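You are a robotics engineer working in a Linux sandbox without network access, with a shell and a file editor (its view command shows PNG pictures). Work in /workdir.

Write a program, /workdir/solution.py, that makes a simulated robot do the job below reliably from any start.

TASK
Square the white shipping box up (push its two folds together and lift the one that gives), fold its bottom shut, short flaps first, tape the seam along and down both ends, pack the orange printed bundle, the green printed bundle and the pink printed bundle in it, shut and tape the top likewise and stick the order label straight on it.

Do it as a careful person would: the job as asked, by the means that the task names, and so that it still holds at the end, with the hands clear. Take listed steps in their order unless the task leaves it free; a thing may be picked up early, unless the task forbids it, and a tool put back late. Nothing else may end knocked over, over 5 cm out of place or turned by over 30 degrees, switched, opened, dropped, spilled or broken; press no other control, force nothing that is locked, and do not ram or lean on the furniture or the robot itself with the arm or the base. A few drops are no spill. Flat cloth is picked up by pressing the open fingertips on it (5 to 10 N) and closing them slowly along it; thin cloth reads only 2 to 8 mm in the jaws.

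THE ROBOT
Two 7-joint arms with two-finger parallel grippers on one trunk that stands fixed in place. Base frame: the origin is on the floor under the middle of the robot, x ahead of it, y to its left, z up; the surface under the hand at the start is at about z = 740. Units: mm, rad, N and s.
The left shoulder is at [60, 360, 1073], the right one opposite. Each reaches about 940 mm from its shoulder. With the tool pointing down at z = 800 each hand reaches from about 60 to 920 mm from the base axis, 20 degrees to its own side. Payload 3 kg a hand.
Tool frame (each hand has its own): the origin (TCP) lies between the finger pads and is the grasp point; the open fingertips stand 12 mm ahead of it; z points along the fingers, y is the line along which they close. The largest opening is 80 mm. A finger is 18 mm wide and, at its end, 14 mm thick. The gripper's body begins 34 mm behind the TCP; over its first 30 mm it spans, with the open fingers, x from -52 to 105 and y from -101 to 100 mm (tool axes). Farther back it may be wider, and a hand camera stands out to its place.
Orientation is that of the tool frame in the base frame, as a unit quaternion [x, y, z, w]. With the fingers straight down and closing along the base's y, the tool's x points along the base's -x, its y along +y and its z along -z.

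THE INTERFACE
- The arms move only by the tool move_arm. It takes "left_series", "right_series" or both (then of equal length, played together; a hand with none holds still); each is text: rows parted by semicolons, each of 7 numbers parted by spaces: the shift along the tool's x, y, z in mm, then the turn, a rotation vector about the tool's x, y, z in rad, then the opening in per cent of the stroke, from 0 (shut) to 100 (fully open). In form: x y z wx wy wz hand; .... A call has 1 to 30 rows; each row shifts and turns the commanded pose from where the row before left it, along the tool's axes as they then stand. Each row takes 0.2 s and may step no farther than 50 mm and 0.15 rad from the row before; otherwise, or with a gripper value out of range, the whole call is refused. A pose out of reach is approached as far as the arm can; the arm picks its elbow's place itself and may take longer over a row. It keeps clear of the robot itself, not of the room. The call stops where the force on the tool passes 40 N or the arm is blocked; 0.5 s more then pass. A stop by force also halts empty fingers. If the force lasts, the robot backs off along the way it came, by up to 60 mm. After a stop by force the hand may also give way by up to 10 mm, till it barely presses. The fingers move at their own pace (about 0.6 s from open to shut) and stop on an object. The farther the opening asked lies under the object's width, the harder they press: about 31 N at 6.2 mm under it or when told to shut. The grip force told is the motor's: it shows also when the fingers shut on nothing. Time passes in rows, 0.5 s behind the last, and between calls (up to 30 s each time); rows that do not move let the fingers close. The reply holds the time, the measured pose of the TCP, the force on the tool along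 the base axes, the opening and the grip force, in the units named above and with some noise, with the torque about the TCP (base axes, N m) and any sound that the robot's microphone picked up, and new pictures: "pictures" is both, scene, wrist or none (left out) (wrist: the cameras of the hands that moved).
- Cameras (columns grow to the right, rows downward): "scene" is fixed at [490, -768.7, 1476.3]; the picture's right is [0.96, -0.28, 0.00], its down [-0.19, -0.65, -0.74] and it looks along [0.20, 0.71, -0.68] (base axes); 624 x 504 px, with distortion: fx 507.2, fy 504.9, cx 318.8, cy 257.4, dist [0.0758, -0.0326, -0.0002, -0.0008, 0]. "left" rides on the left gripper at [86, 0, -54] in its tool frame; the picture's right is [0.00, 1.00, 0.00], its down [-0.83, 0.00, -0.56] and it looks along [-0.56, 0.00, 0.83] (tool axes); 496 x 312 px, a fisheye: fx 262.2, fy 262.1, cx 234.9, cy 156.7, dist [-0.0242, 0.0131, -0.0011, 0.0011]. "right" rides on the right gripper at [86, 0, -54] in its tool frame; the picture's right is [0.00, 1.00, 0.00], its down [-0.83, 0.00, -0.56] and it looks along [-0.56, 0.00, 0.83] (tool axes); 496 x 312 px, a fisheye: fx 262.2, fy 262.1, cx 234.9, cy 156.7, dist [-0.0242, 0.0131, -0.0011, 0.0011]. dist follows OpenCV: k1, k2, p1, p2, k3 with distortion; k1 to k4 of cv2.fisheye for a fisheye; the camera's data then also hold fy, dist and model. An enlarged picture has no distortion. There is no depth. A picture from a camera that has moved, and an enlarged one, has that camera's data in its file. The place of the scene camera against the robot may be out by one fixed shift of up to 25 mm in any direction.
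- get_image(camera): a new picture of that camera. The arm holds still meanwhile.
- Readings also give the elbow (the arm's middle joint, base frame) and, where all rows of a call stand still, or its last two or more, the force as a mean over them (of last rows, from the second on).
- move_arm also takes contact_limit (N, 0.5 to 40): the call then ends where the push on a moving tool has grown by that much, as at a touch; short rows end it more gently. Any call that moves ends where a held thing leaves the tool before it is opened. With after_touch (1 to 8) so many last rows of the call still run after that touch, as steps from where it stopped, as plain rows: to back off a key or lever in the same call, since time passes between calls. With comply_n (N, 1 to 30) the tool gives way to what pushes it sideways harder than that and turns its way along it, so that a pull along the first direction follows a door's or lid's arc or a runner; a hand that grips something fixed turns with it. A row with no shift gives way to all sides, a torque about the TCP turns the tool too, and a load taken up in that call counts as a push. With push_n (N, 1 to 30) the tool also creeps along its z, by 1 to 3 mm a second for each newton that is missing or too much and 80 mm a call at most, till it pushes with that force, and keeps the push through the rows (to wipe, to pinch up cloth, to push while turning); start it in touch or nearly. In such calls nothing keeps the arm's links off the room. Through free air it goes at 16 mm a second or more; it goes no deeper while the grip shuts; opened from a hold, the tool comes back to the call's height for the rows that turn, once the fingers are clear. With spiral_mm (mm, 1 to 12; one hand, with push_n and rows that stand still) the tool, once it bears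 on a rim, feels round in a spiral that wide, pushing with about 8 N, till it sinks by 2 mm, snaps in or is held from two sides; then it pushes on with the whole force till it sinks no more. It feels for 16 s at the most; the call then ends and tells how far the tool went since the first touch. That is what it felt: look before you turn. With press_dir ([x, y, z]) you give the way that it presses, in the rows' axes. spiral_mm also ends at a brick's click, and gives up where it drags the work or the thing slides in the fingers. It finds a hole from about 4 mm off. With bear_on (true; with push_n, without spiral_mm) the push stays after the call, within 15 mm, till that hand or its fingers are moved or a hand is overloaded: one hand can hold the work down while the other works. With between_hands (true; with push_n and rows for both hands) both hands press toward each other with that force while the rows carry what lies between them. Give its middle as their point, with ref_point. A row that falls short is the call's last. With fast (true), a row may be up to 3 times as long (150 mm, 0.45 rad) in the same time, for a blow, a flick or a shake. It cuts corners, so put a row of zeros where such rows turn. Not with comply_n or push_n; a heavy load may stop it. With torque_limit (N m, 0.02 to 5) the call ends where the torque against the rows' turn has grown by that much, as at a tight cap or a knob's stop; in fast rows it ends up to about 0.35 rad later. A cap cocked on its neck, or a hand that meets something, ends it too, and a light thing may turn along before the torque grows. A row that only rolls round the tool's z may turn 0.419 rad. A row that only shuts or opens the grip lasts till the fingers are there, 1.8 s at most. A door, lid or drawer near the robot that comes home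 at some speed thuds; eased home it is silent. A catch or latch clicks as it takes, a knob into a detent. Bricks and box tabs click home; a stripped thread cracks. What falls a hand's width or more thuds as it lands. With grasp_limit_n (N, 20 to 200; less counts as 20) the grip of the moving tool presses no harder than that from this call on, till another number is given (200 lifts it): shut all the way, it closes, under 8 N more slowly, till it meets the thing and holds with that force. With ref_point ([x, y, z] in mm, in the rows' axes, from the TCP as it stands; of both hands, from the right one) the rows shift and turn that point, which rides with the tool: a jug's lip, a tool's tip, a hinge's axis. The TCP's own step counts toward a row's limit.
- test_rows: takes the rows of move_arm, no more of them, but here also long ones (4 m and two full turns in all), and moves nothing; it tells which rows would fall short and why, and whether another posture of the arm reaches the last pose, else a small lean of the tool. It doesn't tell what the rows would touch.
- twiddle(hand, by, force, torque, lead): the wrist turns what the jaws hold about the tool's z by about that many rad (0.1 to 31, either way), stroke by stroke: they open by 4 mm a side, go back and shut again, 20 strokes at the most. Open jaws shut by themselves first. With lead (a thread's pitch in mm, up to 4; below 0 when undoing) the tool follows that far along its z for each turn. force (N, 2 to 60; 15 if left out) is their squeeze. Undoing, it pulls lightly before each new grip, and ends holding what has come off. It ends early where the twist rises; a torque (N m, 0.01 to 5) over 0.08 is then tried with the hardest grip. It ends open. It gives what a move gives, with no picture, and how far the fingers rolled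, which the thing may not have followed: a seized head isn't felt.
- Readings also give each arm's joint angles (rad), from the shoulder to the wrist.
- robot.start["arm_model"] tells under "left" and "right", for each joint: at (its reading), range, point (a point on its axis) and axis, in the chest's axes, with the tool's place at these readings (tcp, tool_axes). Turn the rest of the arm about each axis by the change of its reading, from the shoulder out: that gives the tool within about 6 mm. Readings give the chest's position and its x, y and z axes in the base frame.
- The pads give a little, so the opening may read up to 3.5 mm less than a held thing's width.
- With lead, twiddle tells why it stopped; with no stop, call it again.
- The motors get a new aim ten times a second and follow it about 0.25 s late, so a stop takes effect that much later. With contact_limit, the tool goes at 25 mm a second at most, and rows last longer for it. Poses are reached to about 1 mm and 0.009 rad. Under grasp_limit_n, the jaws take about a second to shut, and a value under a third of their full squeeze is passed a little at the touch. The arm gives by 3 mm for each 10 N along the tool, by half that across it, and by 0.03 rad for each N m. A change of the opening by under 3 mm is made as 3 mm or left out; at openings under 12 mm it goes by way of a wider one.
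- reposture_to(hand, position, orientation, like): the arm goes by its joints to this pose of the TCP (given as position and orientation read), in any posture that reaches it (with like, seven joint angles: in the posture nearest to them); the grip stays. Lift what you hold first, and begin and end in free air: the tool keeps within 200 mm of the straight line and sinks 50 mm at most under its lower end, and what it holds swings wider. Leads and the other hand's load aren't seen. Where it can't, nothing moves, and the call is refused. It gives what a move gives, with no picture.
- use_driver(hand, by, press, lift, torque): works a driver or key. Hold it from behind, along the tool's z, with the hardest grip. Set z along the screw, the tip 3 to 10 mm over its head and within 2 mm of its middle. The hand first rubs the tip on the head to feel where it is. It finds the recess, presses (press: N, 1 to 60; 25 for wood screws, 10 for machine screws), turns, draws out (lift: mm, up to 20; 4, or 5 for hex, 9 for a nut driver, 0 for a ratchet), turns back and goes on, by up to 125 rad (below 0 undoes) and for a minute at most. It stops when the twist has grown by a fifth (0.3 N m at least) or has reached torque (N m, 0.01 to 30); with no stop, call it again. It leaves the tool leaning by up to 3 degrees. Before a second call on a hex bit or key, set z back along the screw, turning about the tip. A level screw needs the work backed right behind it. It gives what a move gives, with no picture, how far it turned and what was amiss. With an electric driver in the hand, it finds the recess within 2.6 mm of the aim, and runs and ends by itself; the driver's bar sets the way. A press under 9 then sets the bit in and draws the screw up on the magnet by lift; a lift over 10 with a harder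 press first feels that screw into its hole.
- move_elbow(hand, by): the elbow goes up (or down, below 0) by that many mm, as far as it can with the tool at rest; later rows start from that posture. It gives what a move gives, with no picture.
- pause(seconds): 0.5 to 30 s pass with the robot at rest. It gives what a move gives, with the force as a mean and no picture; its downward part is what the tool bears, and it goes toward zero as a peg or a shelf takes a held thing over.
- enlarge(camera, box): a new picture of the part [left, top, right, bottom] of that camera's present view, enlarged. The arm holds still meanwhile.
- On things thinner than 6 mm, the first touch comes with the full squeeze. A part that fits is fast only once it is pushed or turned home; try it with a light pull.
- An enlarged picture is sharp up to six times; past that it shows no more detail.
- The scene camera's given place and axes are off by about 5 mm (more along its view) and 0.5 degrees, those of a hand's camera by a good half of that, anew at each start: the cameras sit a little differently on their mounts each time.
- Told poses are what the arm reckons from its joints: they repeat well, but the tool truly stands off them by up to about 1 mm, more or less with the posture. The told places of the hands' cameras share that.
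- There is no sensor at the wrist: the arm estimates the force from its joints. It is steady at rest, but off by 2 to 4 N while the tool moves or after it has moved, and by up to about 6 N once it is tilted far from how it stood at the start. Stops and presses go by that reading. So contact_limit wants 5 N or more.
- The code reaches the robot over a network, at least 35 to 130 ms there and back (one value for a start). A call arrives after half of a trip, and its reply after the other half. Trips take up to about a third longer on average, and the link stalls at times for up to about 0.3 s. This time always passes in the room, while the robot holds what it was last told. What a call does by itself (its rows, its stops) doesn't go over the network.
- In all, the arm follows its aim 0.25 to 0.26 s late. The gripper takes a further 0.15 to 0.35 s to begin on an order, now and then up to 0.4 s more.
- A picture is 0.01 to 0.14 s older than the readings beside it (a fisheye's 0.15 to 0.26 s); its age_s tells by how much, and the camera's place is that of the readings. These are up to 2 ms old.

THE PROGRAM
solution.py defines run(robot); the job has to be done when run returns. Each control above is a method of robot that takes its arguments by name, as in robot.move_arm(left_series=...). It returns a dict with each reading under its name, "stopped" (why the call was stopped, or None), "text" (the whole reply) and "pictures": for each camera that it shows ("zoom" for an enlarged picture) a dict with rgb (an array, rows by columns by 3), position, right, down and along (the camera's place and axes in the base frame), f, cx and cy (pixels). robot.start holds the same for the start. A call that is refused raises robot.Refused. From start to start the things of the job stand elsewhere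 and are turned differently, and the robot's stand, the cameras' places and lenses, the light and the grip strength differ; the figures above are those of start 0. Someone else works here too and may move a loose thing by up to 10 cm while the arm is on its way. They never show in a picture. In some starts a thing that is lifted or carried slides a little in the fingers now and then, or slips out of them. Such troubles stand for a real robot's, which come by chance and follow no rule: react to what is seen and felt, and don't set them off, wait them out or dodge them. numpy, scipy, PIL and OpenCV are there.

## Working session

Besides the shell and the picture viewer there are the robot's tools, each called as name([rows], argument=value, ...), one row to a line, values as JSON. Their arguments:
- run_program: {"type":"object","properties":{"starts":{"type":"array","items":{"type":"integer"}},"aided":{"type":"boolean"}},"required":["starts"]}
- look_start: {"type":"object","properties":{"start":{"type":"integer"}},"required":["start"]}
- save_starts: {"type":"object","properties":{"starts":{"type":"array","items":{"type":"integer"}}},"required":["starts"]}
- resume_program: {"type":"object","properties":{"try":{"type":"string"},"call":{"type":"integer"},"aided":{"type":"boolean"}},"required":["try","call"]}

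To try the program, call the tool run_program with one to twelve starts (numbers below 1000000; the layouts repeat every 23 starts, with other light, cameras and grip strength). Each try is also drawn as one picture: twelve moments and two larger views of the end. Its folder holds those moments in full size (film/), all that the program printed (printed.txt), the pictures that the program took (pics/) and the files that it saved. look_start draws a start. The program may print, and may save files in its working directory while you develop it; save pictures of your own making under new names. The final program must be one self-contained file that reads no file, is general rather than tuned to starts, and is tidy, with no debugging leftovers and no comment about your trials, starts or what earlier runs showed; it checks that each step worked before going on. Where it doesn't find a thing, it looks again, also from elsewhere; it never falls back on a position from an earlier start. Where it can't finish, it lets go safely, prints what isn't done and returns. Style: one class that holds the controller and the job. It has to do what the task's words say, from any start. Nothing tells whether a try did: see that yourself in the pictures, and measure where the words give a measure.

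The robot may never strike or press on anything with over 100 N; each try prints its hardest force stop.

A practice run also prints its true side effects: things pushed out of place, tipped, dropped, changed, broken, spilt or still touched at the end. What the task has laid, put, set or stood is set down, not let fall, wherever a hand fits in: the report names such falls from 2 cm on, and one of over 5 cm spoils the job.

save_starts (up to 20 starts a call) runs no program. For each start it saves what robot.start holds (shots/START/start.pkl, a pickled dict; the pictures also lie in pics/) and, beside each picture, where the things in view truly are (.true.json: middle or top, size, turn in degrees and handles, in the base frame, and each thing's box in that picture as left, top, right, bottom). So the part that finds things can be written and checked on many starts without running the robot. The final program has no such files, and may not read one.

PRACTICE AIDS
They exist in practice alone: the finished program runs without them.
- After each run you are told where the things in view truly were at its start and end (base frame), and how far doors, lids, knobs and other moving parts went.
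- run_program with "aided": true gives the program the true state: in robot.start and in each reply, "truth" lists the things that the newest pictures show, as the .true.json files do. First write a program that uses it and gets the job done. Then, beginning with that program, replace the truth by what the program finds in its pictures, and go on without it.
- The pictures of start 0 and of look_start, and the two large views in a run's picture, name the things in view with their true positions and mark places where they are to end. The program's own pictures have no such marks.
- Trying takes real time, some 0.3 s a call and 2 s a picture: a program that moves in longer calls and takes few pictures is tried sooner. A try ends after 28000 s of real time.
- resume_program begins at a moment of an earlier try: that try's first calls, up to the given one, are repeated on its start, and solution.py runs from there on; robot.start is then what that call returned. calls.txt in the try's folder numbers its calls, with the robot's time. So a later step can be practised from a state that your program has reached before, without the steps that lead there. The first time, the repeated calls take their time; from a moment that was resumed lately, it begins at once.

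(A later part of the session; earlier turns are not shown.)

View /tmp/a.png

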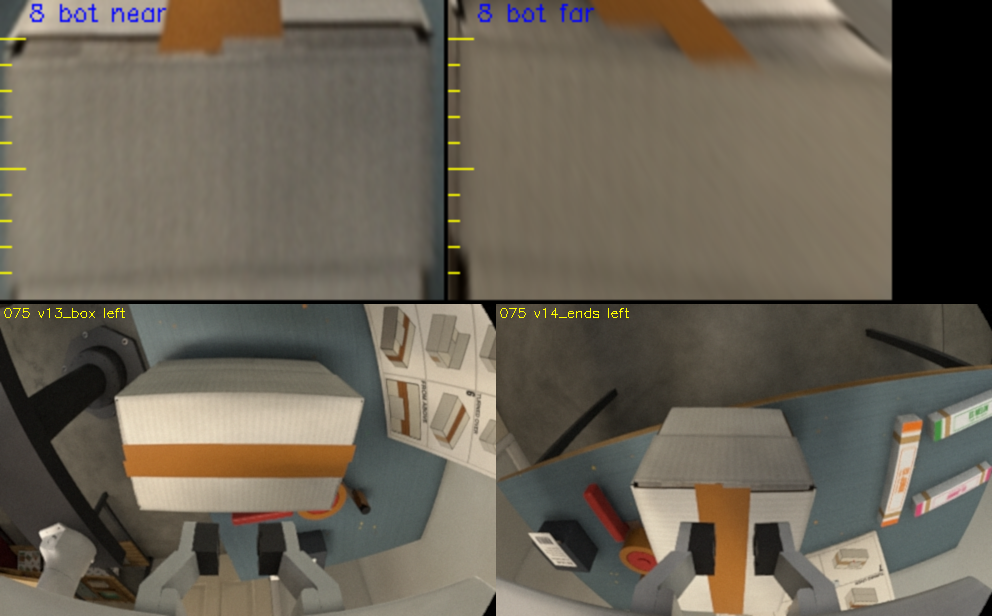

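```bash
cd /workdir; ls; ls src dev; wc -l src/*; cat src/a_head.py
```

```text
dev
pics
runs
shots
solution.py
src
start0
dev:
base.py
c1.py
dry.py
ed.py
ends.py
final.py
k1.py
k2.py
k3.py
k4.py
lay.py
layouts.pkl
lg.py
lib.py
mk.py
mont.py
pk.py
steps.py
t1.py
t10.py
t11.py
t12.py
t13.py
t14.py
t15.py
t16.py
t17.py
t2.py
t3.py
t4.py
t5.py
t6.py
t7.py
t8.py
t9.py
y_exp_ends.py

src:
a_head.py
b_vision.py
c_ctrl.py
d_look.py
e_job.py
y_aids.py
y_exp.py
z_dev.py
  155 src/a_head.py
  231 src/b_vision.py
  148 src/c_ctrl.py
  167 src/d_look.py
  717 src/e_job.py
   47 src/y_aids.py
   39 src/y_exp.py
   71 src/z_dev.py
 1575 total
"""Erect, tape, pack, seal and label a shipping box with two arms.

Lengths are in mm and angles in degrees. A spot is (x, y, yaw) on the table; its
axes are u (along the thing) and n (to the left of u). A hand's pose is (place of
the TCP, rotation matrix), and a waypoint is a pose with the opening in per cent.
"""
from contextlib import suppress
from functools import partial
from itertools import product

import cv2
import numpy as np
from scipy.spatial.transform import Rotation

X, Y, Z = np.eye(3)
HANDS = ('left', 'right')
SIDE = {'left': 1, 'right': -1}
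TABLE = 740.0
SHOULDER = {'left': np.array([60.0, 360.0, 1073.0]), 'right': np.array([60.0, -360.0, 1073.0])}
WRIST, REACH, APART = 210.0, 790.0, 270.0

# The hand in its own axes, and its bulky parts as (middle, half length in x, half length in y).
TIP, FINGER_HALF, FINGER_THICK = 12.0, 9.0, 14.0
HAND_PARTS = [([0.0, 0.0, -34.0], 32.0, 101.0), ([0.0, 0.0, -90.0], 32.0, 101.0), ([60.0, 0.0, -60.0], 45.0, 25.0)]

# The box: lengths between its creases, and outer half sizes.
LONG, WIDE, DEEP, FLAP, CARD = 270.0, 160.0, 91.0, 80.0, 3.4
HALF_LONG, HALF_WIDE = 138.5, 83.4
# Heights of the short and the long flaps' creases, upside down and upright.
CREASES = {'bottom': (909.0, 912.0), 'top': (830.0, 832.5)}
FLOOR = 748.0

BUNDLE = np.array([245.0, 42.0, 28.0])
COLOURS = ('orange', 'green', 'pink')
# Ways to take a bundle: the hand's pitch and roll, and how far from the middle.
GRASPS = [(10.0, roll, off_centre) for roll in (0.0, -6.0, 6.0, -12.0, 12.0) for off_centre in (45.0, 65.0)]

# The tape gun as it lies, from the middle of its handle.
GUN_HEIGHT, GUN_HANDLE = 769.0, 22.0
GUN_GRIP, GUN_LEAN = np.array([57.0, 0.0, -2.0]), 15.0
ROLLER, ROLLER_RADIUS = np.array([235.0, -33.0, 0.0]), 12.0
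TAPE_END, CLEAR_LEAN = 58.0, 57.0

LABEL = np.array([114.0, 76.0])
LABEL_HEIGHT, LABEL_ASIDE = 815.0, 38.0

# What each thing covers of the table, as discs (along, aside, radius); the label's includes its feeder.
FOOTPRINTS = {
    'gun': [(along, 0.0, 13.0) for along in range(-55, 70, 15)] + [(131.0, 26.0, 57.0), (235.0, -33.0, 25.0)],
    'label': [(along, aside, 0.0) for along in range(-36, 90, 20) for aside in (-59.0, 59.0)]
             + [(-57.0, aside, 0.0) for aside in (-38.0, 0.0, 38.0)],
    'box': [(along, aside, 20.0) for along in range(-120, 121, 30) for aside in range(-140, 141, 35)],
    **{colour: [(along, 0.0, 22.0) for along in range(-105, 106, 21)] for colour in COLOURS},
}

# Joint angles that the arms keep near to in each kind of work.
POSTURES = {
    'home': {'left': [-0.06, -0.25, -0.06, 2.2, 0.0, 1.2, -0.12],
             'right': [0.06, -0.25, 0.06, 2.2, 0.0, 1.2, 0.12]},
    'tip': {'left': [-0.18, -0.11, 0.09, 2.36, 1.59, 1.22, -0.17],
            'right': [0.17, -0.11, -0.3, 2.35, 1.54, 1.22, -0.17]},
    'turn': {'left': [0.09, 0.6, -0.06, 1.4, 1.25, 1.7, -2.04],
             'right': [0.14, 0.0, -0.3, 2.3, 1.45, 1.3, -2.26]},
}


def unit(vector):
    return np.asarray(vector, float) / np.linalg.norm(vector)


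def turn(axis, angle):
    return Rotation.from_rotvec(unit(axis) * np.radians(angle)).as_matrix()


def cos(angle):
    return np.cos(np.radians(angle))


def sin(angle):
    return np.sin(np.radians(angle))


def frame(z, x):
    """The rotation whose z axis is z and whose x axis is nearest to x."""
    z = unit(z)
    x = unit(x - z * (x @ z))
    return np.column_stack([x, np.cross(z, x), z])


def axes(spot, height=0.0):
    """A spot's middle at some height, and its axes u and n."""
    x, y, yaw = spot[:3]
    return np.array([x, y, height]), turn(Z, yaw) @ X, turn(Z, yaw) @ Y


def downward(camera, lean=0.0, toward=None):
    """Fingers down with the camera on the given side, the wrist leaning toward a side."""
    return turn(np.cross(Z, camera if toward is None else toward), lean) @ frame(-Z, camera)


def resting(point, normal, rotation, opening=0.0):
    """The waypoint at which the fingertips just touch a face around a point."""
    across = FINGER_THICK + 0.4 * opening
    lift = FINGER_HALF * abs(rotation[:, 0] @ normal) + across * abs(rotation[:, 1] @ normal)
    return point + lift * normal - TIP * rotation[:, 2], rotation, opening


def shifted(waypoint, shift):
    return (waypoint[0] + shift, *waypoint[1:])


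def raised(waypoint, height):
    return shifted(waypoint, max(0.0, height - waypoint[0][2]) * Z)


def bearing(vector):
    return np.degrees(np.arctan2(vector[1], vector[0]))


def stretch(hand, waypoint):
    """How far the wrist is from the shoulder."""
    return np.linalg.norm(waypoint[0] - WRIST * waypoint[1][:, 2] - SHOULDER[hand])


def clearance(spot, half_long, half_wide, things):
    """How far a rectangle on the table stays from things, given by their names and spots."""
    discs = np.vstack([np.array(FOOTPRINTS[name]) @ turn(Z, where[2]).T + [*(where[:2] - spot[:2]), 0.0]
                       for name, where in things.items()]) @ turn(Z, spot[2])
    beyond = np.abs(discs[:, :2]) - [half_long, half_wide]
    return np.min(np.linalg.norm(np.maximum(beyond, 0.0), axis=1) + np.minimum(beyond.max(1), 0.0) - discs[:, 2])


def hand_clearance(waypoint, things):
    """How far the gripper's body and its camera stay from tall things, with the fingers about down."""
    place, rotation = waypoint[:2]
    return min(clearance([*(place + rotation @ middle)[:2], bearing(rotation[:, 0])],
                         half_x, half_y * np.hypot(*rotation[:2, 1]), things) for middle, half_x, half_y in HAND_PARTS)


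def reaching(hand, place, rotation):
    """A pose, leaned about its fingertips toward the shoulder as far as the arm needs to get there."""
    tip = place + TIP * rotation[:, 2]
    for lean in range(25):
        leaned = turn(np.cross(Z, SHOULDER[hand] - tip), lean) @ rotation
        if stretch(hand, (tip - TIP * leaned[:, 2], leaned)) < REACH + 6.0:
            break
    return tip - TIP * leaned[:, 2], leaned


def last_joint(hand, waypoint):
    """About where the last joint stands with the fingers down; it runs from -209 to 119."""
    angle = bearing(-waypoint[1][:, 0]) - bearing(waypoint[0] - SHOULDER[hand])
    return (SIDE[hand] * angle + 225.0) % 360.0 - 225.0
```

```bash
cd /workdir; cat src/c_ctrl.py
```

```text
class Packer:
    """Drives the robot through the job. A step that cannot be done raises RuntimeError."""

    def __init__(self, robot):
        self.robot = robot
        self.reading = dict(robot.start)
        self.aim = {hand: self.pose(hand) for hand in HANDS}
        self.opening = {hand: 100.0 for hand in HANDS}
        self.heard = ''
        self.mounts = {hand: np.zeros(3) for hand in HANDS}
        self.pictures = []
        self.things = {}
        self.table_edge = None
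        self.box = None
        self.corner = None
        self.state = 'flat'
        self.held = None
        self.put_down = None

    # ------------------------------------------------------------ controller

    def pose(self, hand):
        return (np.array(self.reading[hand + '_position'], float),
                Rotation.from_quat(self.reading[hand + '_orientation']).as_matrix())

    def force(self, hand):
        return np.array(self.reading[hand + '_contact_force'], float)

    def width(self, hand):
        return self.reading[hand + '_width']

    def holds(self, hand, thickness):
        return abs(self.width(hand) - thickness) < 4.5

    def note(self, reply):
        self.reading.update(reply)
        self.heard += str(reply.get('heard') or '')
        return reply

    def move(self, left=None, right=None, step=45.0, swing=8.0, settle=0, may_stop=False, **options):
        """Play waypoints with one hand or both in step; tell whether they got to the end.

        A waypoint may be short or hold None for what stays as it is. No row goes
        farther than step or turns more than swing; settle rows stand still at the end.
        """
        ways = {hand: way if isinstance(way, list) else [way]
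                for hand, way in zip(HANDS, (left, right)) if way is not None}
        tracks = {hand: [(*self.aim[hand], self.opening[hand])] for hand in ways}
        for index in range(max(map(len, ways.values()))):
            legs, count = {}, 1
            for hand, way in ways.items():
                start, given = tracks[hand][-1], (*way[min(index, len(way) - 1)], None, None)
                place, rotation, opening = (old if new is None else new for old, new in zip(start, given))
                place, rotation = reaching(hand, np.asarray(place, float), rotation)
                shift = place - start[0]
                spin = Rotation.from_matrix(start[1].T @ rotation).as_rotvec()
                legs[hand] = start, shift, spin, opening
                rows = max(np.linalg.norm(shift) / step, np.degrees(np.linalg.norm(spin)) / swing)
                count = max(count, int(np.ceil(rows)))
            for hand, (start, shift, spin, opening) in legs.items():
                tracks[hand] += [(start[0] + shift * part,
                                  start[1] @ Rotation.from_rotvec(spin * part).as_matrix(), opening)
                                 for part in np.arange(1, count + 1) / count]
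        for track in tracks.values():
            track += [track[-1]] * settle
        total = len(track)
        for first in range(0, total - 1, 30):
            parts = {hand: track[first:first + 31] for hand, track in tracks.items()}
            series = {hand + '_series': self.rows(part) for hand, part in parts.items()}
            reply = self.note(self.robot.move_arm(**series, **options))
            for hand, part in parts.items():
                self.aim[hand], self.opening[hand] = part[-1][:2], part[-1][2]
            why = reply['stopped'] or ('a pose is out of reach' if 'out of reach' in reply['text'] else None)
            if why:
                self.aim.update({hand: self.pose(hand) for hand in (HANDS if reply['stopped'] else ways)})
                if not may_stop:
                    raise RuntimeError(why)
                return False
        return True

    @staticmethod
    def rows(track):
        return '; '.join(
            '%.3f %.3f %.3f %.6f %.6f %.6f %.1f' % (
                *(before.T @ (place - origin)), *Rotation.from_matrix(before.T @ rotation).as_rotvec(), opening)
            for (origin, before, _), (place, rotation, opening) in zip(track, track[1:]))

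    def both(self, waypoint, stages, **options):
        """Move both hands through waypoint(hand, *stage) for each stage."""
        return self.move(*([waypoint(hand, *stage) for stage in stages] for hand in HANDS), **options)

    def grip(self, opening, *hands):
        self.move(**{hand: (None, None, opening) for hand in hands}, settle=4, may_stop=True)

    def rise(self, height, *hands, **options):
        """Take hands straight up to at least this height."""
        self.move(**{hand: raised(self.aim[hand], height) for hand in hands or HANDS}, **options)

    def travel(self, height, left=None, right=None, **options):
        """Bring hands over their waypoints at this height or more; they swivel well apart, each the way it can."""
        goals = {hand: raised(goal, height) for hand, goal in zip(HANDS, (left, right)) if goal is not None}
        starts = {hand: raised(self.aim[hand], height) if hand in goals else self.aim[hand] for hand in HANDS}
        joints = {hand: (last_joint(hand, starts[hand]), last_joint(hand, goal)) for hand, goal in goals.items()}
        ways = {hand: [starts[hand]] for hand in goals}
        if max(abs(first - last) for first, last in joints.values()) > 25.0:
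            for part in 0.0, 0.5, 1.0:
                places = {hand: start[0] + part * (goals.get(hand, start)[0] - start[0]) for hand, start in starts.items()}
                gap = places['left'] - places['right']
                lack = max(0.0, np.sqrt(max(0.0, APART ** 2 - gap[0] ** 2)) - gap[1]) / len(goals)
                for hand, goal in goals.items():
                    heading = bearing(places[hand] - SHOULDER[hand]) + SIDE[hand] * np.mean(joints[hand])
                    rotation = {0.0: starts[hand][1], 0.5: downward(turn(Z, heading) @ -X), 1.0: goal[1]}[part]
                    ways[hand].append((places[hand] + SIDE[hand] * lack * Y, rotation))
        self.move(**{hand: way + [goals[hand]] for hand, way in ways.items()}, **options)
        self.true_up(*goals)

    def true_up(self, *hands):
        """In free air, take out what the reckoned aim has drifted from the pose that the arm tells."""
        for hand in hands:
            (place, rotation), (aimed_place, aimed) = self.pose(hand), self.aim[hand]
            error = Rotation.from_matrix(aimed.T @ rotation).as_rotvec()
            if np.linalg.norm(place - aimed_place) > 1.5 or np.linalg.norm(error) > 0.012:
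                self.aim[hand] = place, aimed @ Rotation.from_rotvec(0.6 * error).as_matrix()

    def wait(self, seconds):
        self.note(self.robot.pause(seconds=seconds))

    def repose(self, hand, waypoint, posture):
        place, rotation = reaching(hand, *waypoint[:2])
        self.note(self.robot.reposture_to(hand=hand, position=place.tolist(), like=POSTURES[posture][hand],
                                          orientation=Rotation.from_matrix(rotation).as_quat().tolist()))
        self.aim[hand] = self.pose(hand)

    def go_home(self, *hands):
        hands = hands or HANDS
        self.rise(1100.0, *hands, may_stop=True)
        for hand in hands:
            self.repose(hand, (np.array([520.0, 300.0 * SIDE[hand], 1130.0]), downward(-X)), 'home')

    def hover(self, centre, side, apart, height):
        """Hold both hands above a thing, their cameras looking in from two sides."""
        self.travel(height, *((centre + SIDE[hand] * apart * side, downward(SIDE[hand] * side)) for hand in HANDS),
                    settle=1)

    def peer(self, hand, centre, height):
        """Hold one hand where its camera has a thing on the table in full view."""
        self.travel(height, **{hand: (centre - 50.0 * X, downward(-X))}, settle=1)
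```

```bash
cd /workdir; cat src/e_job.py
```

```text
    # ------------------------------------------------------------ squaring up

    def place_for_flat(self):
        def merit(spot):
            way = [self.box + (spot - self.box) * part for part in np.linspace(0.1, 1.0, 10)]
            room = min(clearance(spot, 215.0, 70.0, self.things), 55.0)
            return room + 3 * min(10.0, *(clearance(on, 215.0, 126.0, self.things) for on in way)) - abs(spot[1] - 20.0) / 10
        return max((np.array([self.table_edge + 77.0, y, -90.0]) for y in np.arange(-180.0, 160.0, 5.0)), key=merit)

    def lay_out(self):
        """Slide the flat box under two fingertips to where both folds are free."""
        def press(hand, spot, height):
            centre, u, _ = axes(spot, height)
            return resting(centre - SIDE[hand] * 120.0 * u, Z, downward(-SIDE[hand] * u))

        for _ in range(4):
            goal = self.place_for_flat()
            if np.all(np.abs(self.box - goal) < [12.0, 20.0, 3.0]):
                return
            self.travel(900.0, *(press(hand, self.box, 770.0) for hand in HANDS))
            self.both(press, [(self.box, 770.0)])
            self.both(press, [(self.box, TABLE + 4.0)], step=5.0, settle=2)
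            self.both(press, [(goal, TABLE + 4.0)], step=8.0, swing=2.0, settle=1)
            self.both(press, [(goal, 770.0)], step=10.0)
            self.box = goal
            self.look_at_box('flat')
        raise RuntimeError('the flat box does not slide into place')

    def open_flat(self):
        """Push the folds together, lift the one that gives and bend the creases past square."""
        self.lay_out()
        centre, u, n = axes(self.box, TABLE + 3.0)
        hinge = centre - (WIDE - LONG) / 2 * u

        def on_fold(hand, long_up, short_up, squeeze, lean=0.0, slide=0.0, lift=0.0):
            pivot = hinge + slide * u + lift * Z
            short = cos(short_up) * u + sin(short_up) * Z
            folds = {'left': pivot + LONG * (sin(long_up) * Z - cos(long_up) * u), 'right': pivot + WIDE * short}
            inward = SIDE[hand] * unit(folds['right'] - folds['left'])
            spread = long_up + short_up
            point = folds[hand] + (squeeze - 1.2 * CARD * sin(spread / 2)) * inward
            if hand == 'left':
                rotation, above_tip = downward(-u, lean), 1.0
                point = point + np.interp(spread, [60, 100], [0, 8]) * short
            else:
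                rotation, above_tip = downward(u, np.interp(spread, [100, 142], [0, 13])), 4.0
            return point + rotation @ [FINGER_HALF, 0.0, above_tip - TIP], rotation, 0.0

        self.both(on_fold, [(0, 2, -9, 0, 0, 120), (0, 2, -9, 0, 0, 30)])
        self.both(on_fold, [(0, 2, -9)], step=8.0)
        self.both(on_fold, [(0, 2, 10)], step=3.0, settle=1)
        self.both(on_fold, [(0, 6, 10), (0, 12, 9), (0, 20, 6), (4, 22, 6)], step=4.0)
        self.both(on_fold, [(10, 30, 3), (15, 35, 3), (25, 45, 3, 10, 10), (35, 55, 3, 20, 25), (42, 65, 3, 28, 35),
                            (46, 74, 3, 35, 35), (50, 80, 3, 40, 35), (55, 87, 3, 47, 35)], step=8.0, settle=1)
        self.trace('open130')
        self.wait(30)
        self.both(on_fold, [(49, 84, 2, 41, 35), (42, 81, 2, 35, 35), (30, 77, 2, 28, 35), (20, 73, 2, 20, 35),
                            (10, 69, 2, 12, 35), (1, 65, 2, 8, 35)], step=8.0, settle=1)
        self.trace('down')
        self.move(left=shifted(self.aim['left'], -14 * u), right=on_fold('right', 1, 65, -12, 0, 35), step=4.0)
        self.move(left=shifted(self.aim['left'], 200 * Z - 10 * u),
                  right=shifted(self.aim['right'], 30 * u + 150 * Z), step=20.0)
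        self.trace('free')
        self.box = np.array([*(hinge - 70.0 * u)[:2], self.box[2]])

    @staticmethod
    def clamp(point, outward, axis, roll, tilt):
        """Open fingertips against a wall; at roll 0 the camera is up and the wrist raised by tilt."""
        rotation = turn(axis, roll) @ frame(-cos(tilt) * outward - sin(tilt) * Z, Z)
        return point - rotation @ [FINGER_HALF * np.clip(tilt / 7.0, -1, 1), 0.0, TIP], rotation, 75.0

    def unclamp(self):
        """Lower the box between the hands until it stands, and part them."""
        self.move(*(shifted(self.aim[hand], -150.0 * Z) for hand in HANDS), step=5.0, contact_limit=8, may_stop=True)
        self.move(*(shifted(self.aim[hand], 40.0 * SIDE[hand] * Y) for hand in HANDS), step=5.0, may_stop=True)

    def stand_up(self):
        """Take the lying sleeve between both hands and stand it on its top flaps."""
        centre, u, n = axes(self.box)
        start = centre + 80.0 * (1 / sin(self.corner) - 1) * cos(self.corner) * u
        goal = np.array([self.table_edge + 97.0, np.clip(-10.0, centre[1] - 60.0, centre[1] + 60.0), self.box[2]])
        end = axes(goal)[0] + 32.0 * n

        def on_end(hand, part, apart, lift=0.0):
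            height = 129.0 * sin(90 * part) + 112.0 * cos(90 * part) + 12.0 * min(1, 8 * part, 8 * (1 - part))
            middle = start + (end - start) * part + (TABLE + 2.0 + height + lift) * Z
            return self.clamp(middle - SIDE[hand] * apart * u, -SIDE[hand] * u, -u, 90 * part - 60, 25.0)

        for hand in HANDS:
            self.rise(1100.0, hand)
            self.repose(hand, on_end(hand, 0, 260.0, 270.0), 'tip')
        self.both(on_end, [(0, 200.0, 60.0), (0, 180.0)], step=30.0)
        self.trace('near')
        for apart in 144.0, 139.0, 135.0, 132.0, 129.0:
            self.both(on_end, [(0, apart)], step=4.0, settle=1)
            if max(np.linalg.norm(self.force(hand)) for hand in HANDS) > 27.0:
                break
        self.log('squeezed', apart, self.force('left'))
        self.put_down = self.unclamp
        self.both(on_end, [(part, apart) for part in np.linspace(0, 1, 17)], settle=1)
        self.put_down = None
        self.trace('up')
        self.both(on_end, [(1, 165.0)], step=4.0)
        self.both(on_end, [(1, 240.0, 150.0)])
        self.box = goal
        self.go_home()

    def on_long_flap(self, hand, spot, corner, height, opening):
        """The waypoint for pinching a long flap of the upturned box from above."""
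        centre, u, n = axes(spot, height)
        across = sin(corner) * n + cos(corner) * u
        return centre + SIDE[hand] * ((WIDE / 2 + CARD / 2) * across - 90.0 * u), downward(-SIDE[hand] * u, 10.0), opening

    def take_long_flaps(self, corner):
        spot = self.box
        self.move(*(shifted(self.aim[hand], (1040.0 - self.aim[hand][0][2]) * Z) for hand in HANDS))
        self.travel(1040.0, *(self.on_long_flap(hand, spot, corner, 1040.0, 50.0) for hand in HANDS))
        self.both(self.on_long_flap, [(spot, corner, 1010.0, 50.0)])
        self.both(self.on_long_flap, [(spot, corner, 974.0, 50.0)], step=5.0, contact_limit=12)
        self.grip(0.0, *HANDS)
        self.trace('pinched')
        if min(map(self.width, HANDS)) < 0.8:
            raise RuntimeError('the long flaps are not in the fingers')
        self.both(self.on_long_flap, [(spot, corner, 984.0, 0.0)], step=5.0)

    def leave_long_flaps(self):
        self.move(*(shifted(self.aim[hand], -10.0 * Z) for hand in HANDS), step=5.0, settle=1)
        self.grip(60.0, *HANDS)
        self.rise(1040.0, step=25.0)

    def square(self):
        """Shear the standing box by its long flaps until it stays square by itself."""
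        def shear(*corners):
            self.both(self.on_long_flap, [(self.box, corner, 984.0, 0.0) for corner in np.linspace(*corners, 8)],
                      step=8.0, settle=1)

        for attempt in range(4):
            if abs(self.corner - 90.0) < 3.0:
                return
            farthest = 132.0 if attempt and self.corner < 90.0 else self.corner
            self.take_long_flaps(self.corner)
            shear(self.corner, farthest)
            self.wait(30 if attempt else 1)
            shear(farthest, 90.0)
            self.leave_long_flaps()
            self.look_at_box('upturned')
        raise RuntimeError('the box does not stay square')

    # ------------------------------------------------------------ folding

    def fold_short_bottom(self):
        """Press both short flaps far into the upturned box, so that they stay shut."""
        self.square()
        centre, u, n = axes(self.box, CREASES['bottom'][0])

        def on_flap(hand, inward, up):
            point = centre - SIDE[hand] * (LONG / 2 - inward + 40.0) * u + up * Z
            return point + TIP * Z, downward(-n), 100.0

        self.travel(1040.0, *(on_flap(hand, -26, 50) for hand in HANDS))
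        self.both(on_flap, [(-26, 50)])
        self.both(on_flap, [(8, 45), (20, 25), (22, 0), (19, -20), (15, -36)], step=6.0, settle=1)
        self.trace('fold')
        self.wait(30)
        self.both(on_flap, [(22, 0), (20, 60), (10, 150)], step=12.0)

    def place_for_box(self):
        """Where the right arm can tape both ends and the hands have room at the gun and the bundles."""
        def cost(spot):
            crowding = (max(0.0, 18.0 - clearance(spot, HALF_LONG, HALF_WIDE, self.things))
                        + max(0.0, self.things['gun'][1] + 243.0 - spot[1]))
            return sum(self.grasp_for(colour, spot)[0] for colour in COLOURS) + 8 * crowding + abs(spot[1] + 70.0) / 5

        x = np.clip(655.0, self.table_edge + 110.0, self.table_edge + 130.0)
        return min((np.array([x, y, bearing([x, y] - SHOULDER['right'][:2]) - 41.0]) for y in np.arange(-140.0, 41.0, 10.0)),
                   key=cost)

    def carry_box(self):
        """Carry the upturned box by its long flaps to where the rest of the job is done."""
        def carry():
            self.take_long_flaps(90.0)
            self.put_down = self.leave_long_flaps
            self.both(self.on_long_flap, [(spot, 90.0, 984.0, 0.0) for spot in np.linspace(self.box, goal, 15)], step=20.0)
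            self.box = goal.copy()
            self.release()

        def arrived():
            self.look_at_box('half shut')
            return np.all(np.abs(self.box - goal) < [12.0, 15.0, 4.0])

        goal = self.place_for_box()
        self.persist(carry, arrived)

    def behind_long_flap(self, hand, end, shut, reach, lean, gap=0.0):
        """Shut fingers on a long flap's outside, reach mm from its crease; shut is 0 upright, 90 closed."""
        centre, u, n = axes(self.box, CREASES[end][1])
        out = SIDE[hand] * n
        rotation = downward(out, lean)
        crease = centre + (WIDE / 2 + CARD / 2) * out + 45.0 * u
        flap, normal = cos(shut) * Z - sin(shut) * out, sin(shut) * Z + cos(shut) * out
        if shut < -lean:
            edge = crease + FLAP * flap + (CARD / 2 + gap) * rotation[:, 0]
            return edge + rotation @ [FINGER_HALF, 0.0, FLAP - reach - TIP], rotation, 0.0
        return resting(crease + reach * flap + (CARD / 2 + gap) * normal, normal, rotation)

    def fold_long_bottom(self):
        def on_flap(hand, *stage):
            return self.behind_long_flap(hand, 'bottom', *stage)

        self.travel(1040.0, *(on_flap(hand, 0, 62, 15, 18) for hand in HANDS))
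        self.both(on_flap, [(0, 62, 15, 14)], step=30.0)
        self.both(on_flap, [(shut, np.interp(shut, [45, 90], [62, 48]), 15 + shut / 9, -shut / 45)
                            for shut in range(0, 91, 10)], step=6.0, settle=1)
        self.trace('closed')
        self.wait(30)
        self.take_over_flaps('bottom')

    def on_seam(self, end, along, aside, swivel, lean, gap, opening):
        """The left hand's waypoint for holding the shut flaps; swivel 0 has the wrist aside, 90 at the near end."""
        centre, u, n = axes(self.box, CREASES[end][1] + CARD / 2 + gap)
        return resting(centre + along * u + aside * n, Z, downward(turn(Z, swivel) @ n, lean), opening)

    def take_over_flaps(self, end):
        """Set the left hand astride the seam's near end, so that it holds both flaps and frees the right."""
        def astride(shut, gap=0.0):
            return self.on_seam(end, -112, 58 * (1 - sin(shut)), 90, 8, 58 * cos(shut) + gap, 60)

        self.move(right=self.behind_long_flap('right', end, 90, 48, 25, -6), step=3.0)
        self.move(left=[self.behind_long_flap('left', end, shut, 50, 25, 3) for shut in (75, 60, 45, 30, 15)]
                  + [self.behind_long_flap('left', end, 10, 110, 25, 20)], step=10.0)
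        self.trace('let up')
        self.move(left=[shifted(astride(0, 60), 60 * axes(self.box)[2]), astride(0, 40), astride(10)], step=25.0)
        self.move(left=[astride(shut) for shut in range(20, 81, 10)] + [astride(90, -7)], step=5.0, settle=1)
        self.trace('astride')
        self.move(right=shifted(self.aim['right'], 60 * Z), step=15.0)
        self.trace('held')
        self.look_at_held_flaps(end)

    def fold_top(self):
        """Fold the short flaps in; the right hand keeps them down till a long flap lies over them."""
        centre, u, n = axes(self.box, CREASES['top'][0])

        def on_short(hand, inward, up):
            point = centre - SIDE[hand] * (LONG / 2 - inward - FINGER_HALF) * u + up * Z
            return resting(point, Z, reaching(hand, point + TIP * Z, downward(-u))[1])

        def on_long(hand, *stage):
            return self.behind_long_flap(hand, 'top', *stage)

        def over_shorts(height):
            return centre - 25.0 * n + (height - centre[2] + TIP) * Z, downward(-n), 0.0

        self.travel(970.0, *(on_short(hand, -38, 100) for hand in HANDS))
        self.both(on_short, [(-38, 100)])
        self.both(on_short, [(-38, 61)], step=5.0, contact_limit=10)
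        self.trace('beside')
        self.both(on_short, [(0, 58), (16, 42), (22, 15), (22, -19)], step=6.0, settle=1)
        self.trace('shorts')
        self.wait(30)
        self.both(on_short, [(22, 0), (20, 60), (10, 120)], step=12.0)
        self.look_at_box('spread')
        self.travel(950.0, left=on_long('left', -79, 66, 25, 20), right=over_shorts(900.0))
        self.move(right=over_shorts(830.0))
        self.move(right=over_shorts(778.0), step=5.0, settle=1, contact_limit=15, may_stop=True)
        self.trace('clamp')
        raising = [(shut, 66, 25, -1) for shut in range(-79, 1, 10)]
        self.move(left=on_long('left', -79, 66, 25, 15), step=20.0)
        self.move(left=[on_long('left', *stage) for stage in raising]
                  + [on_long('left', shut, 62, 25 + shut / 2, -1) for shut in range(10, 41, 10)], step=6.0, settle=1)
        self.trace('p40')
        self.move(right=[over_shorts(900.0), shifted(over_shorts(960.0), -100.0 * n)], step=15.0)
        self.move(left=[on_long('left', shut, 78 - 0.4 * shut, 57 - 0.3 * shut, -2) for shut in range(50, 91, 10)],
                  step=6.0, settle=1)
        self.trace('p90')
        self.move(right=[shifted(on_long('right', -79, 66, 25, 20), 100.0 * Z), on_long('right', -79, 66, 25, 15)], step=20.0)
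        self.move(right=[on_long('right', *stage) for stage in raising]
                  + [on_long('right', shut, np.interp(shut, [40, 90], [62, 48]), 25, -2) for shut in range(10, 91, 10)],
< truncated lines 278-435 >
... else:
            raise RuntimeError('the tape does not stick')
        if self.roller_along() > 95.0:
            raise RuntimeError('the roller is caught on the box')
        self.trace('middle')
        self.hold_taped_part(end)
        self.move(right=[self.with_gun(end, along, height - lean / 25, lean)
                         for along, lean in ((0, 0), (-40, 10), (-80, 25), (-120, 40), (-HALF_LONG, 45))], step=8.0)
        self.trace('edge')
        self.finish_tape(end, height)
        self.persist(partial(self.return_gun, place), partial(self.sees_gun_at, place))
        self.look_at_box(end + ' shut')
        if not self.sees_tape(end):
            raise RuntimeError('the tape is not seen along the seam')

    def finish_tape(self, end, height):
        """Roll the tape down the near end with the blade well clear, then tip the blade in until it cuts."""
        over_edge = [(-HALF_LONG - 13 * sin(over), height - 13.5 + 13 * cos(over)) for over in range(15, 91, 15)]
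        self.move(right=[self.with_gun(end, *stage, CLEAR_LEAN) for stage in over_edge + [(-HALF_LONG - 13.5, height - 20)]],
                  step=3.0)
        stands = self.feel_wall(end, -HALF_LONG - 11, height - 20, CLEAR_LEAN)
        self.log('near wall', stands + HALF_LONG + ROLLER_RADIUS)
        low = height - 10 - TAPE_END
        self.move(right=[self.with_gun(end, stands + 5.5, up, CLEAR_LEAN) for up in (height - 21, low)], step=4.0, settle=1)
        self.trace('down')
        self.log('EARLY SNAP' * ('snap' in self.heard))
        cuts = self.heard.count('snap')
        for lean in range(45, 24, -5):
            blade = max(ROLLER_RADIUS, 26 * cos(lean) - 11 * sin(lean))
            self.move(right=self.with_gun(end, stands + 3.5 + ROLLER_RADIUS - blade, low, lean), step=5.0, swing=2.0, settle=1)
            self.trace('cut%d' % lean)
            if self.heard.count('snap') > cuts:
                break
        if 'snap' not in self.heard:
            raise RuntimeError('the tape is not cut')
        self.log('cut at', lean)
        self.move(right=self.with_gun(end, stands - 50, low, lean), step=5.0)
        self.leave_box_top()
        self.move(right=[self.with_gun(end, stands - 50, 60, lean), self.with_gun(end, -100, 70, 15)], step=15.0, swing=5.0)

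    def hold_taped_part(self, end):
        """Take the left hand out of the gun's way and hold the box behind the roller."""
        _, u, n = axes(self.box)
        beside = self.on_seam(end, 10, 58, 0, 35, 30, 20)
        self.move(left=[shifted(self.aim['left'], 30 * Z), shifted(self.aim['left'], 60 * Z + 200 * n),
                        shifted(beside, 140 * n + 40 * Z), beside])
        self.move(left=self.on_seam(end, 10, 58, 0, 35, -7, 20), step=6.0, settle=1)
        self.trace('rehold')

    def leave_box_top(self):
        self.move(left=[shifted(self.aim['left'], 30 * Z), shifted(self.aim['left'], 100 * Z + 150 * Y - 30 * X)], step=25.0)
        self.go_home('left')

    # ------------------------------------------------------------ packing

    def turn_over(self):
        """Take the box between both hands and roll it onto its taped bottom."""
        centre, u, n = axes(self.box)

        def on_wall(hand, height, apart, part, back=0.0):
            point = centre + height * Z + SIDE[hand] * apart * n - back * X
            return self.clamp(point, SIDE[hand] * n, n, 180 * (part - 1), 58 * part - 22)

        for hand in HANDS:
            self.rise(1100.0, hand)
            self.repose(hand, on_wall(hand, 1130.0, 200.0, 0, 70.0), 'turn')
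        self.both(on_wall, [(970.0, 140.0, 0), (853.0, 100.0, 0)], step=30.0)
        self.both(on_wall, [(853.0, HALF_WIDE - 6, 0)], step=4.0, settle=2)
        self.trace('squeezed')
        self.put_down = self.unclamp
        self.both(on_wall, [(935.0, HALF_WIDE - 6, 0)], step=10.0)
        self.both(on_wall, [(935.0, HALF_WIDE - 6, part) for part in np.linspace(0, 1, 33)])
        self.both(on_wall, [(808.0, HALF_WIDE - 6, 1)], step=10.0, settle=1)
        self.both(on_wall, [(800.0, HALF_WIDE - 6, 1)], step=3.0, settle=2)
        self.put_down = None
        self.trace('over')
        self.both(on_wall, [(800.0, 100.0, 1)], step=4.0)
        self.both(on_wall, [(950.0, 200.0, 1)])
        self.go_home()

    def spread(self):
        """Bend the long top flaps outward, to give the hand room."""
        centre, u, n = axes(self.box, CREASES['top'][1])

        def on_flap(hand, outward, up, lean=0.0):
            rotation = downward(SIDE[hand] * n, lean)
            return centre + SIDE[hand] * (WIDE / 2 + CARD / 2 + outward) * n + up * Z - TIP * rotation[:, 2], rotation, 0.0

        self.travel(970.0, *(on_flap(hand, -22, 120, 15) for hand in HANDS))
        self.both(on_flap, [(-22, 58, 15)], step=20.0)
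        self.both(on_flap, [(-5, 58, 12), (15, 52, 8), (30, 38, 4), (38, 18), (36, 0), (32, -18), (27, -32)],
                  step=6.0, settle=3)
        self.trace('spread')
        self.both(on_flap, [(36, 0), (38, 70), (60, 130)], step=10.0)

    def grasp_for(self, colour, box):
        """Choose a hand, an end of the bundle and a lean; return their cost, the hand, its pose and the bundle's in it."""
        spot, choices = self.things[colour], []
        others = {name: where for name, where in self.things.items() if name != colour}
        for hand, flip, (pitch, roll, off_centre) in product(HANDS, (0.0, 180.0), GRASPS):
            centre, far, _ = axes([*spot[:2], spot[2] + flip], TABLE + 12.0)
            tip, rotation = centre - off_centre * far, turn(far, roll) @ downward(far, pitch, -far)
            place, rotation = reaching(hand, tip - TIP * rotation[:, 2], rotation)
            lift = max(0.0, np.abs(rotation[2, :2]) @ [FINGER_HALF, 42.0] - 9.0)
            grip = place + lift * Z, rotation
            lying = rotation.T @ frame(np.cross(rotation[:, 1], far), far)
            held = lying @ [off_centre, 0.0, 2.0 - lift] + TIP * Z, lying
            joint, lean = last_joint(hand, grip), np.degrees(np.arccos(-rotation[2, 2]))
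            faults = [stretch(hand, grip) - REACH - 6.0, joint - 105.0, -200.0 - joint, lean - 18.0,
                      4.0 - clearance([*tip[:2], spot[2]], FINGER_HALF, 42.0, others),
                      (10.0 - hand_clearance(grip, {'box': box, 'label': self.things['label']})) / 2]
            cost = lean + off_centre / 3 + 10 * (hand == 'right') + stretch(hand, grip) / 100 + 5 * np.maximum(faults, 0.0).sum()
            choices.append((cost, hand, grip, held))
        return min(choices, key=lambda choice: choice[0])

    def pick_bundle(self, colour):
        """Lift a bundle off the table; return the hand that has it."""
        nearer = 'left' if self.things[colour][1] > 0.0 else 'right'
        self.go_home()
        self.look_at(colour, nearer, 1000.0)
        _, hand, grip, held = self.grasp_for(colour, self.box)
        if hand != nearer:
            self.go_home(nearer)
        self.travel(960.0, **{hand: (*grip, 70.0)})
        self.move(**{hand: shifted(grip, 30.0 * Z)}, step=30.0, settle=1)
        self.move(**{hand: grip}, step=5.0, settle=1, contact_limit=10)
        self.grip(0.0, hand)
        self.trace('gripped')
        if not self.holds(hand, BUNDLE[1]):
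            raise RuntimeError('the %s bundle is not in the fingers' % colour)
        self.held, self.put_down = held, partial(self.return_bundle, hand, grip)
        self.move(**{hand: shifted(grip, 30.0 * Z)}, step=8.0)
        self.rise(990.0, hand, step=20.0)
        return hand

    def return_bundle(self, hand, grip):
        """Lay the bundle, if it is still in the hand, where it was taken from."""
        if self.holds(hand, BUNDLE[1]):
            self.travel(990.0, **{hand: grip}, step=20.0, swing=5.0)
            self.move(**{hand: shifted(grip, 60.0 * Z)}, step=20.0)
            self.move(**{hand: grip}, step=5.0, contact_limit=8, may_stop=True)

    def with_bundle(self, aside, height, roll):
        """The waypoint that has the held bundle's middle over the box, its far end a little down."""
        centre, u, n = axes(self.box, height)
        rotation = turn(u, roll) @ turn(n, 9.0) @ frame(Z, u) @ self.held[1].T
        return centre + aside * n - rotation @ self.held[0], rotation

    def lay_in(self, colour):
        """Lay a bundle in the box; the second one also nudges the first against the wall."""
        enter, leave, roll = {'orange': (40, 40, 8), 'green': (-8, 8, 0), 'pink': (-40, -40, -8)}[colour]
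        hand = self.pick_bundle(colour)
        self.travel(990.0, **{hand: self.with_bundle(enter, 960.0, roll)}, step=20.0, swing=5.0, settle=1)
        self.look_at_held_bundle(hand, colour)
        self.move(**{hand: self.with_bundle(enter, 950.0, roll)}, step=12.0, swing=4.0)
        self.move(**{hand: self.with_bundle(enter, 815.0, roll)}, step=12.0)
        self.move(**{hand: self.with_bundle(enter, 775.0, roll)}, step=4.0, contact_limit=5, may_stop=True)
        if leave != enter:
            self.move(**{hand: [shifted(self.aim[hand], 3.0 * Z + aside * axes(self.box)[2]) for aside in (0, leave - enter)]},
                      step=3.0, settle=1)
        self.trace('low')
        self.grip(60.0, hand)
        self.held = self.put_down = None
        self.rise(990.0, hand, step=20.0)
        self.trace('out')

    def pack(self, colour):
        self.persist(partial(self.lay_in, colour), partial(self.sees_packed, colour))
        del self.things[colour]

    # ------------------------------------------------------------ labelling

    @staticmethod
    def with_label(point, forward, pitch, opening):
        """Fingers pointing forward and down by pitch, closing from above and below."""
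        return point, frame(cos(pitch) * forward - sin(pitch) * Z, np.cross(Z, forward)), opening

    def peel_label(self):
        self.look_at('label', 'right', 1020.0)
        centre, forward, _ = axes(self.things['label'], LABEL_HEIGHT)
        bar = centre - 36.0 * forward

        def at_bar(back, up, pitch, opening):
            return self.with_label(bar + up * Z - back * (cos(32) * forward - sin(32) * Z), forward, pitch, opening)

        self.travel(950.0, right=at_bar(130, 80, 90, 50.0))
        self.move(right=[at_bar(98, 22, 32, 50.0), at_bar(48, 2, 32, 50.0)], step=25.0, swing=5.0)
        self.move(right=at_bar(18, 2, 32, 50.0), step=4.0, settle=1, contact_limit=12)
        self.grip(0.0, 'right')
        self.move(right=at_bar(22, 20, 32, 0.0), step=3.0)
        self.move(right=at_bar(18, 122, 32, 0.0), step=5.0)
        self.move(right=at_bar(70, 190, 45, 0.0), step=15.0, swing=5.0, settle=1)
        self.trace('peeled')
        if self.sees_label_on_feeder():
            raise RuntimeError('the label does not come off the feeder')

    def stick_label(self):
        """Lay the label along one flap from its far edge, let go, and rub it down."""
        self.go_home('left')
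        self.peel_label()
        centre, u, n = axes(self.box, CREASES['top'][1] + CARD / 2)
        centre = centre - LABEL_ASIDE * n

        def over_box(along, up, pitch, opening=0.0):
            return self.with_label(centre + along * u + up * Z, u, pitch, opening)

        self.move(right=[over_box(-15, 180, 45), over_box(-7, 120, 45)], step=15.0, swing=4.0, settle=3)
        self.move(right=over_box(-7, 86, 45), step=3.0, settle=2)
        self.move(right=[over_box(57 - 105.5 * cos(angle), 105.5 * sin(angle), pitch)
                         for angle, pitch in ((45, 46), (35, 50), (25, 56), (18, 62))], step=4.0, settle=2)
        self.trace('laid')
        self.grip(25.0, 'right')
        self.move(right=[over_box(-60, 33, 70, 25.0), over_box(-80, 38, 80, 25.0)], step=3.0)
        self.move(right=over_box(-90, 100, 90, 0.0), step=8.0)
        self.trace('let go')
        pats = [resting(centre + along * u + up * Z, Z, downward(n), 0.0)
                for along in range(42, -43, -28) for up in (12, -3, -3, 12)]
        self.move(right=[shifted(pats[0], 40.0 * Z), pats[0]], step=20.0)
        self.move(right=pats[1:], step=8.0)
        self.trace('rubbed')

    # ------------------------------------------------------------ the job

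    def release(self):
        """Put down what is being carried."""
        put_down, self.put_down = self.put_down, None
        if put_down:
            with suppress(RuntimeError):
                put_down()

    def let_go(self):
        """Put down what is being carried, open the hands and take them out of the way."""
        self.release()
        self.held = None
        self.move(*((None, None, max(60.0, self.opening[hand])) for hand in HANDS), settle=4, may_stop=True)
        self.go_home()

    def persist(self, step, is_done):
        """Try a step until it is seen to be done, letting go after a mishap."""
        trouble = 'it has no effect'
        for _ in range(4):
            try:
                step()
            except RuntimeError as error:
                trouble = str(error)
                self.log('\n  RETRY', step, error)
                self.let_go()
            if is_done():
                return
        raise RuntimeError(trouble)

    def advance(self, step, result):
        """Try a step until the box is seen in the state that it leads to."""
        self.persist(step, partial(self.sees_box, result, self.state))

    def steps(self):
        return [('find the things', self.survey),
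                ('open the flat box', partial(self.advance, self.open_flat, 'sleeve')),
                ('stand it bottom up', partial(self.advance, self.stand_up, 'upturned')),
                ('fold the short bottom flaps', partial(self.advance, self.fold_short_bottom, 'half shut')),
                ('carry it to its place', self.carry_box),
                ('fold the long bottom flaps', self.fold_long_bottom),
                ('tape the bottom', partial(self.tape, 'bottom')),
                ('turn it over', partial(self.advance, self.turn_over, 'upright')),
                ('spread the top flaps', partial(self.advance, self.spread, 'spread')),
                *(('pack the %s bundle' % colour, partial(self.pack, colour)) for colour in COLOURS),
                ('fold the top', self.fold_top),
                ('tape the top', partial(self.tape, 'top')),
                ('stick the label on', partial(self.persist, self.stick_label, self.sees_label_on_box)),
                ('take the hands away', self.go_home)]

    def work(self):
        steps = self.steps()
        for index, (name, step) in enumerate(steps):
            try:
                step()
            except (RuntimeError, self.robot.Refused) as error:
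                print('Could not %s: %s.' % (name, error))
                print('Not done:', ', '.join(left for left, _ in steps[index:]) + '.')
                with suppress(RuntimeError, self.robot.Refused):
                    self.let_go()
                return
        print('The box is packed, taped and labelled.')
```

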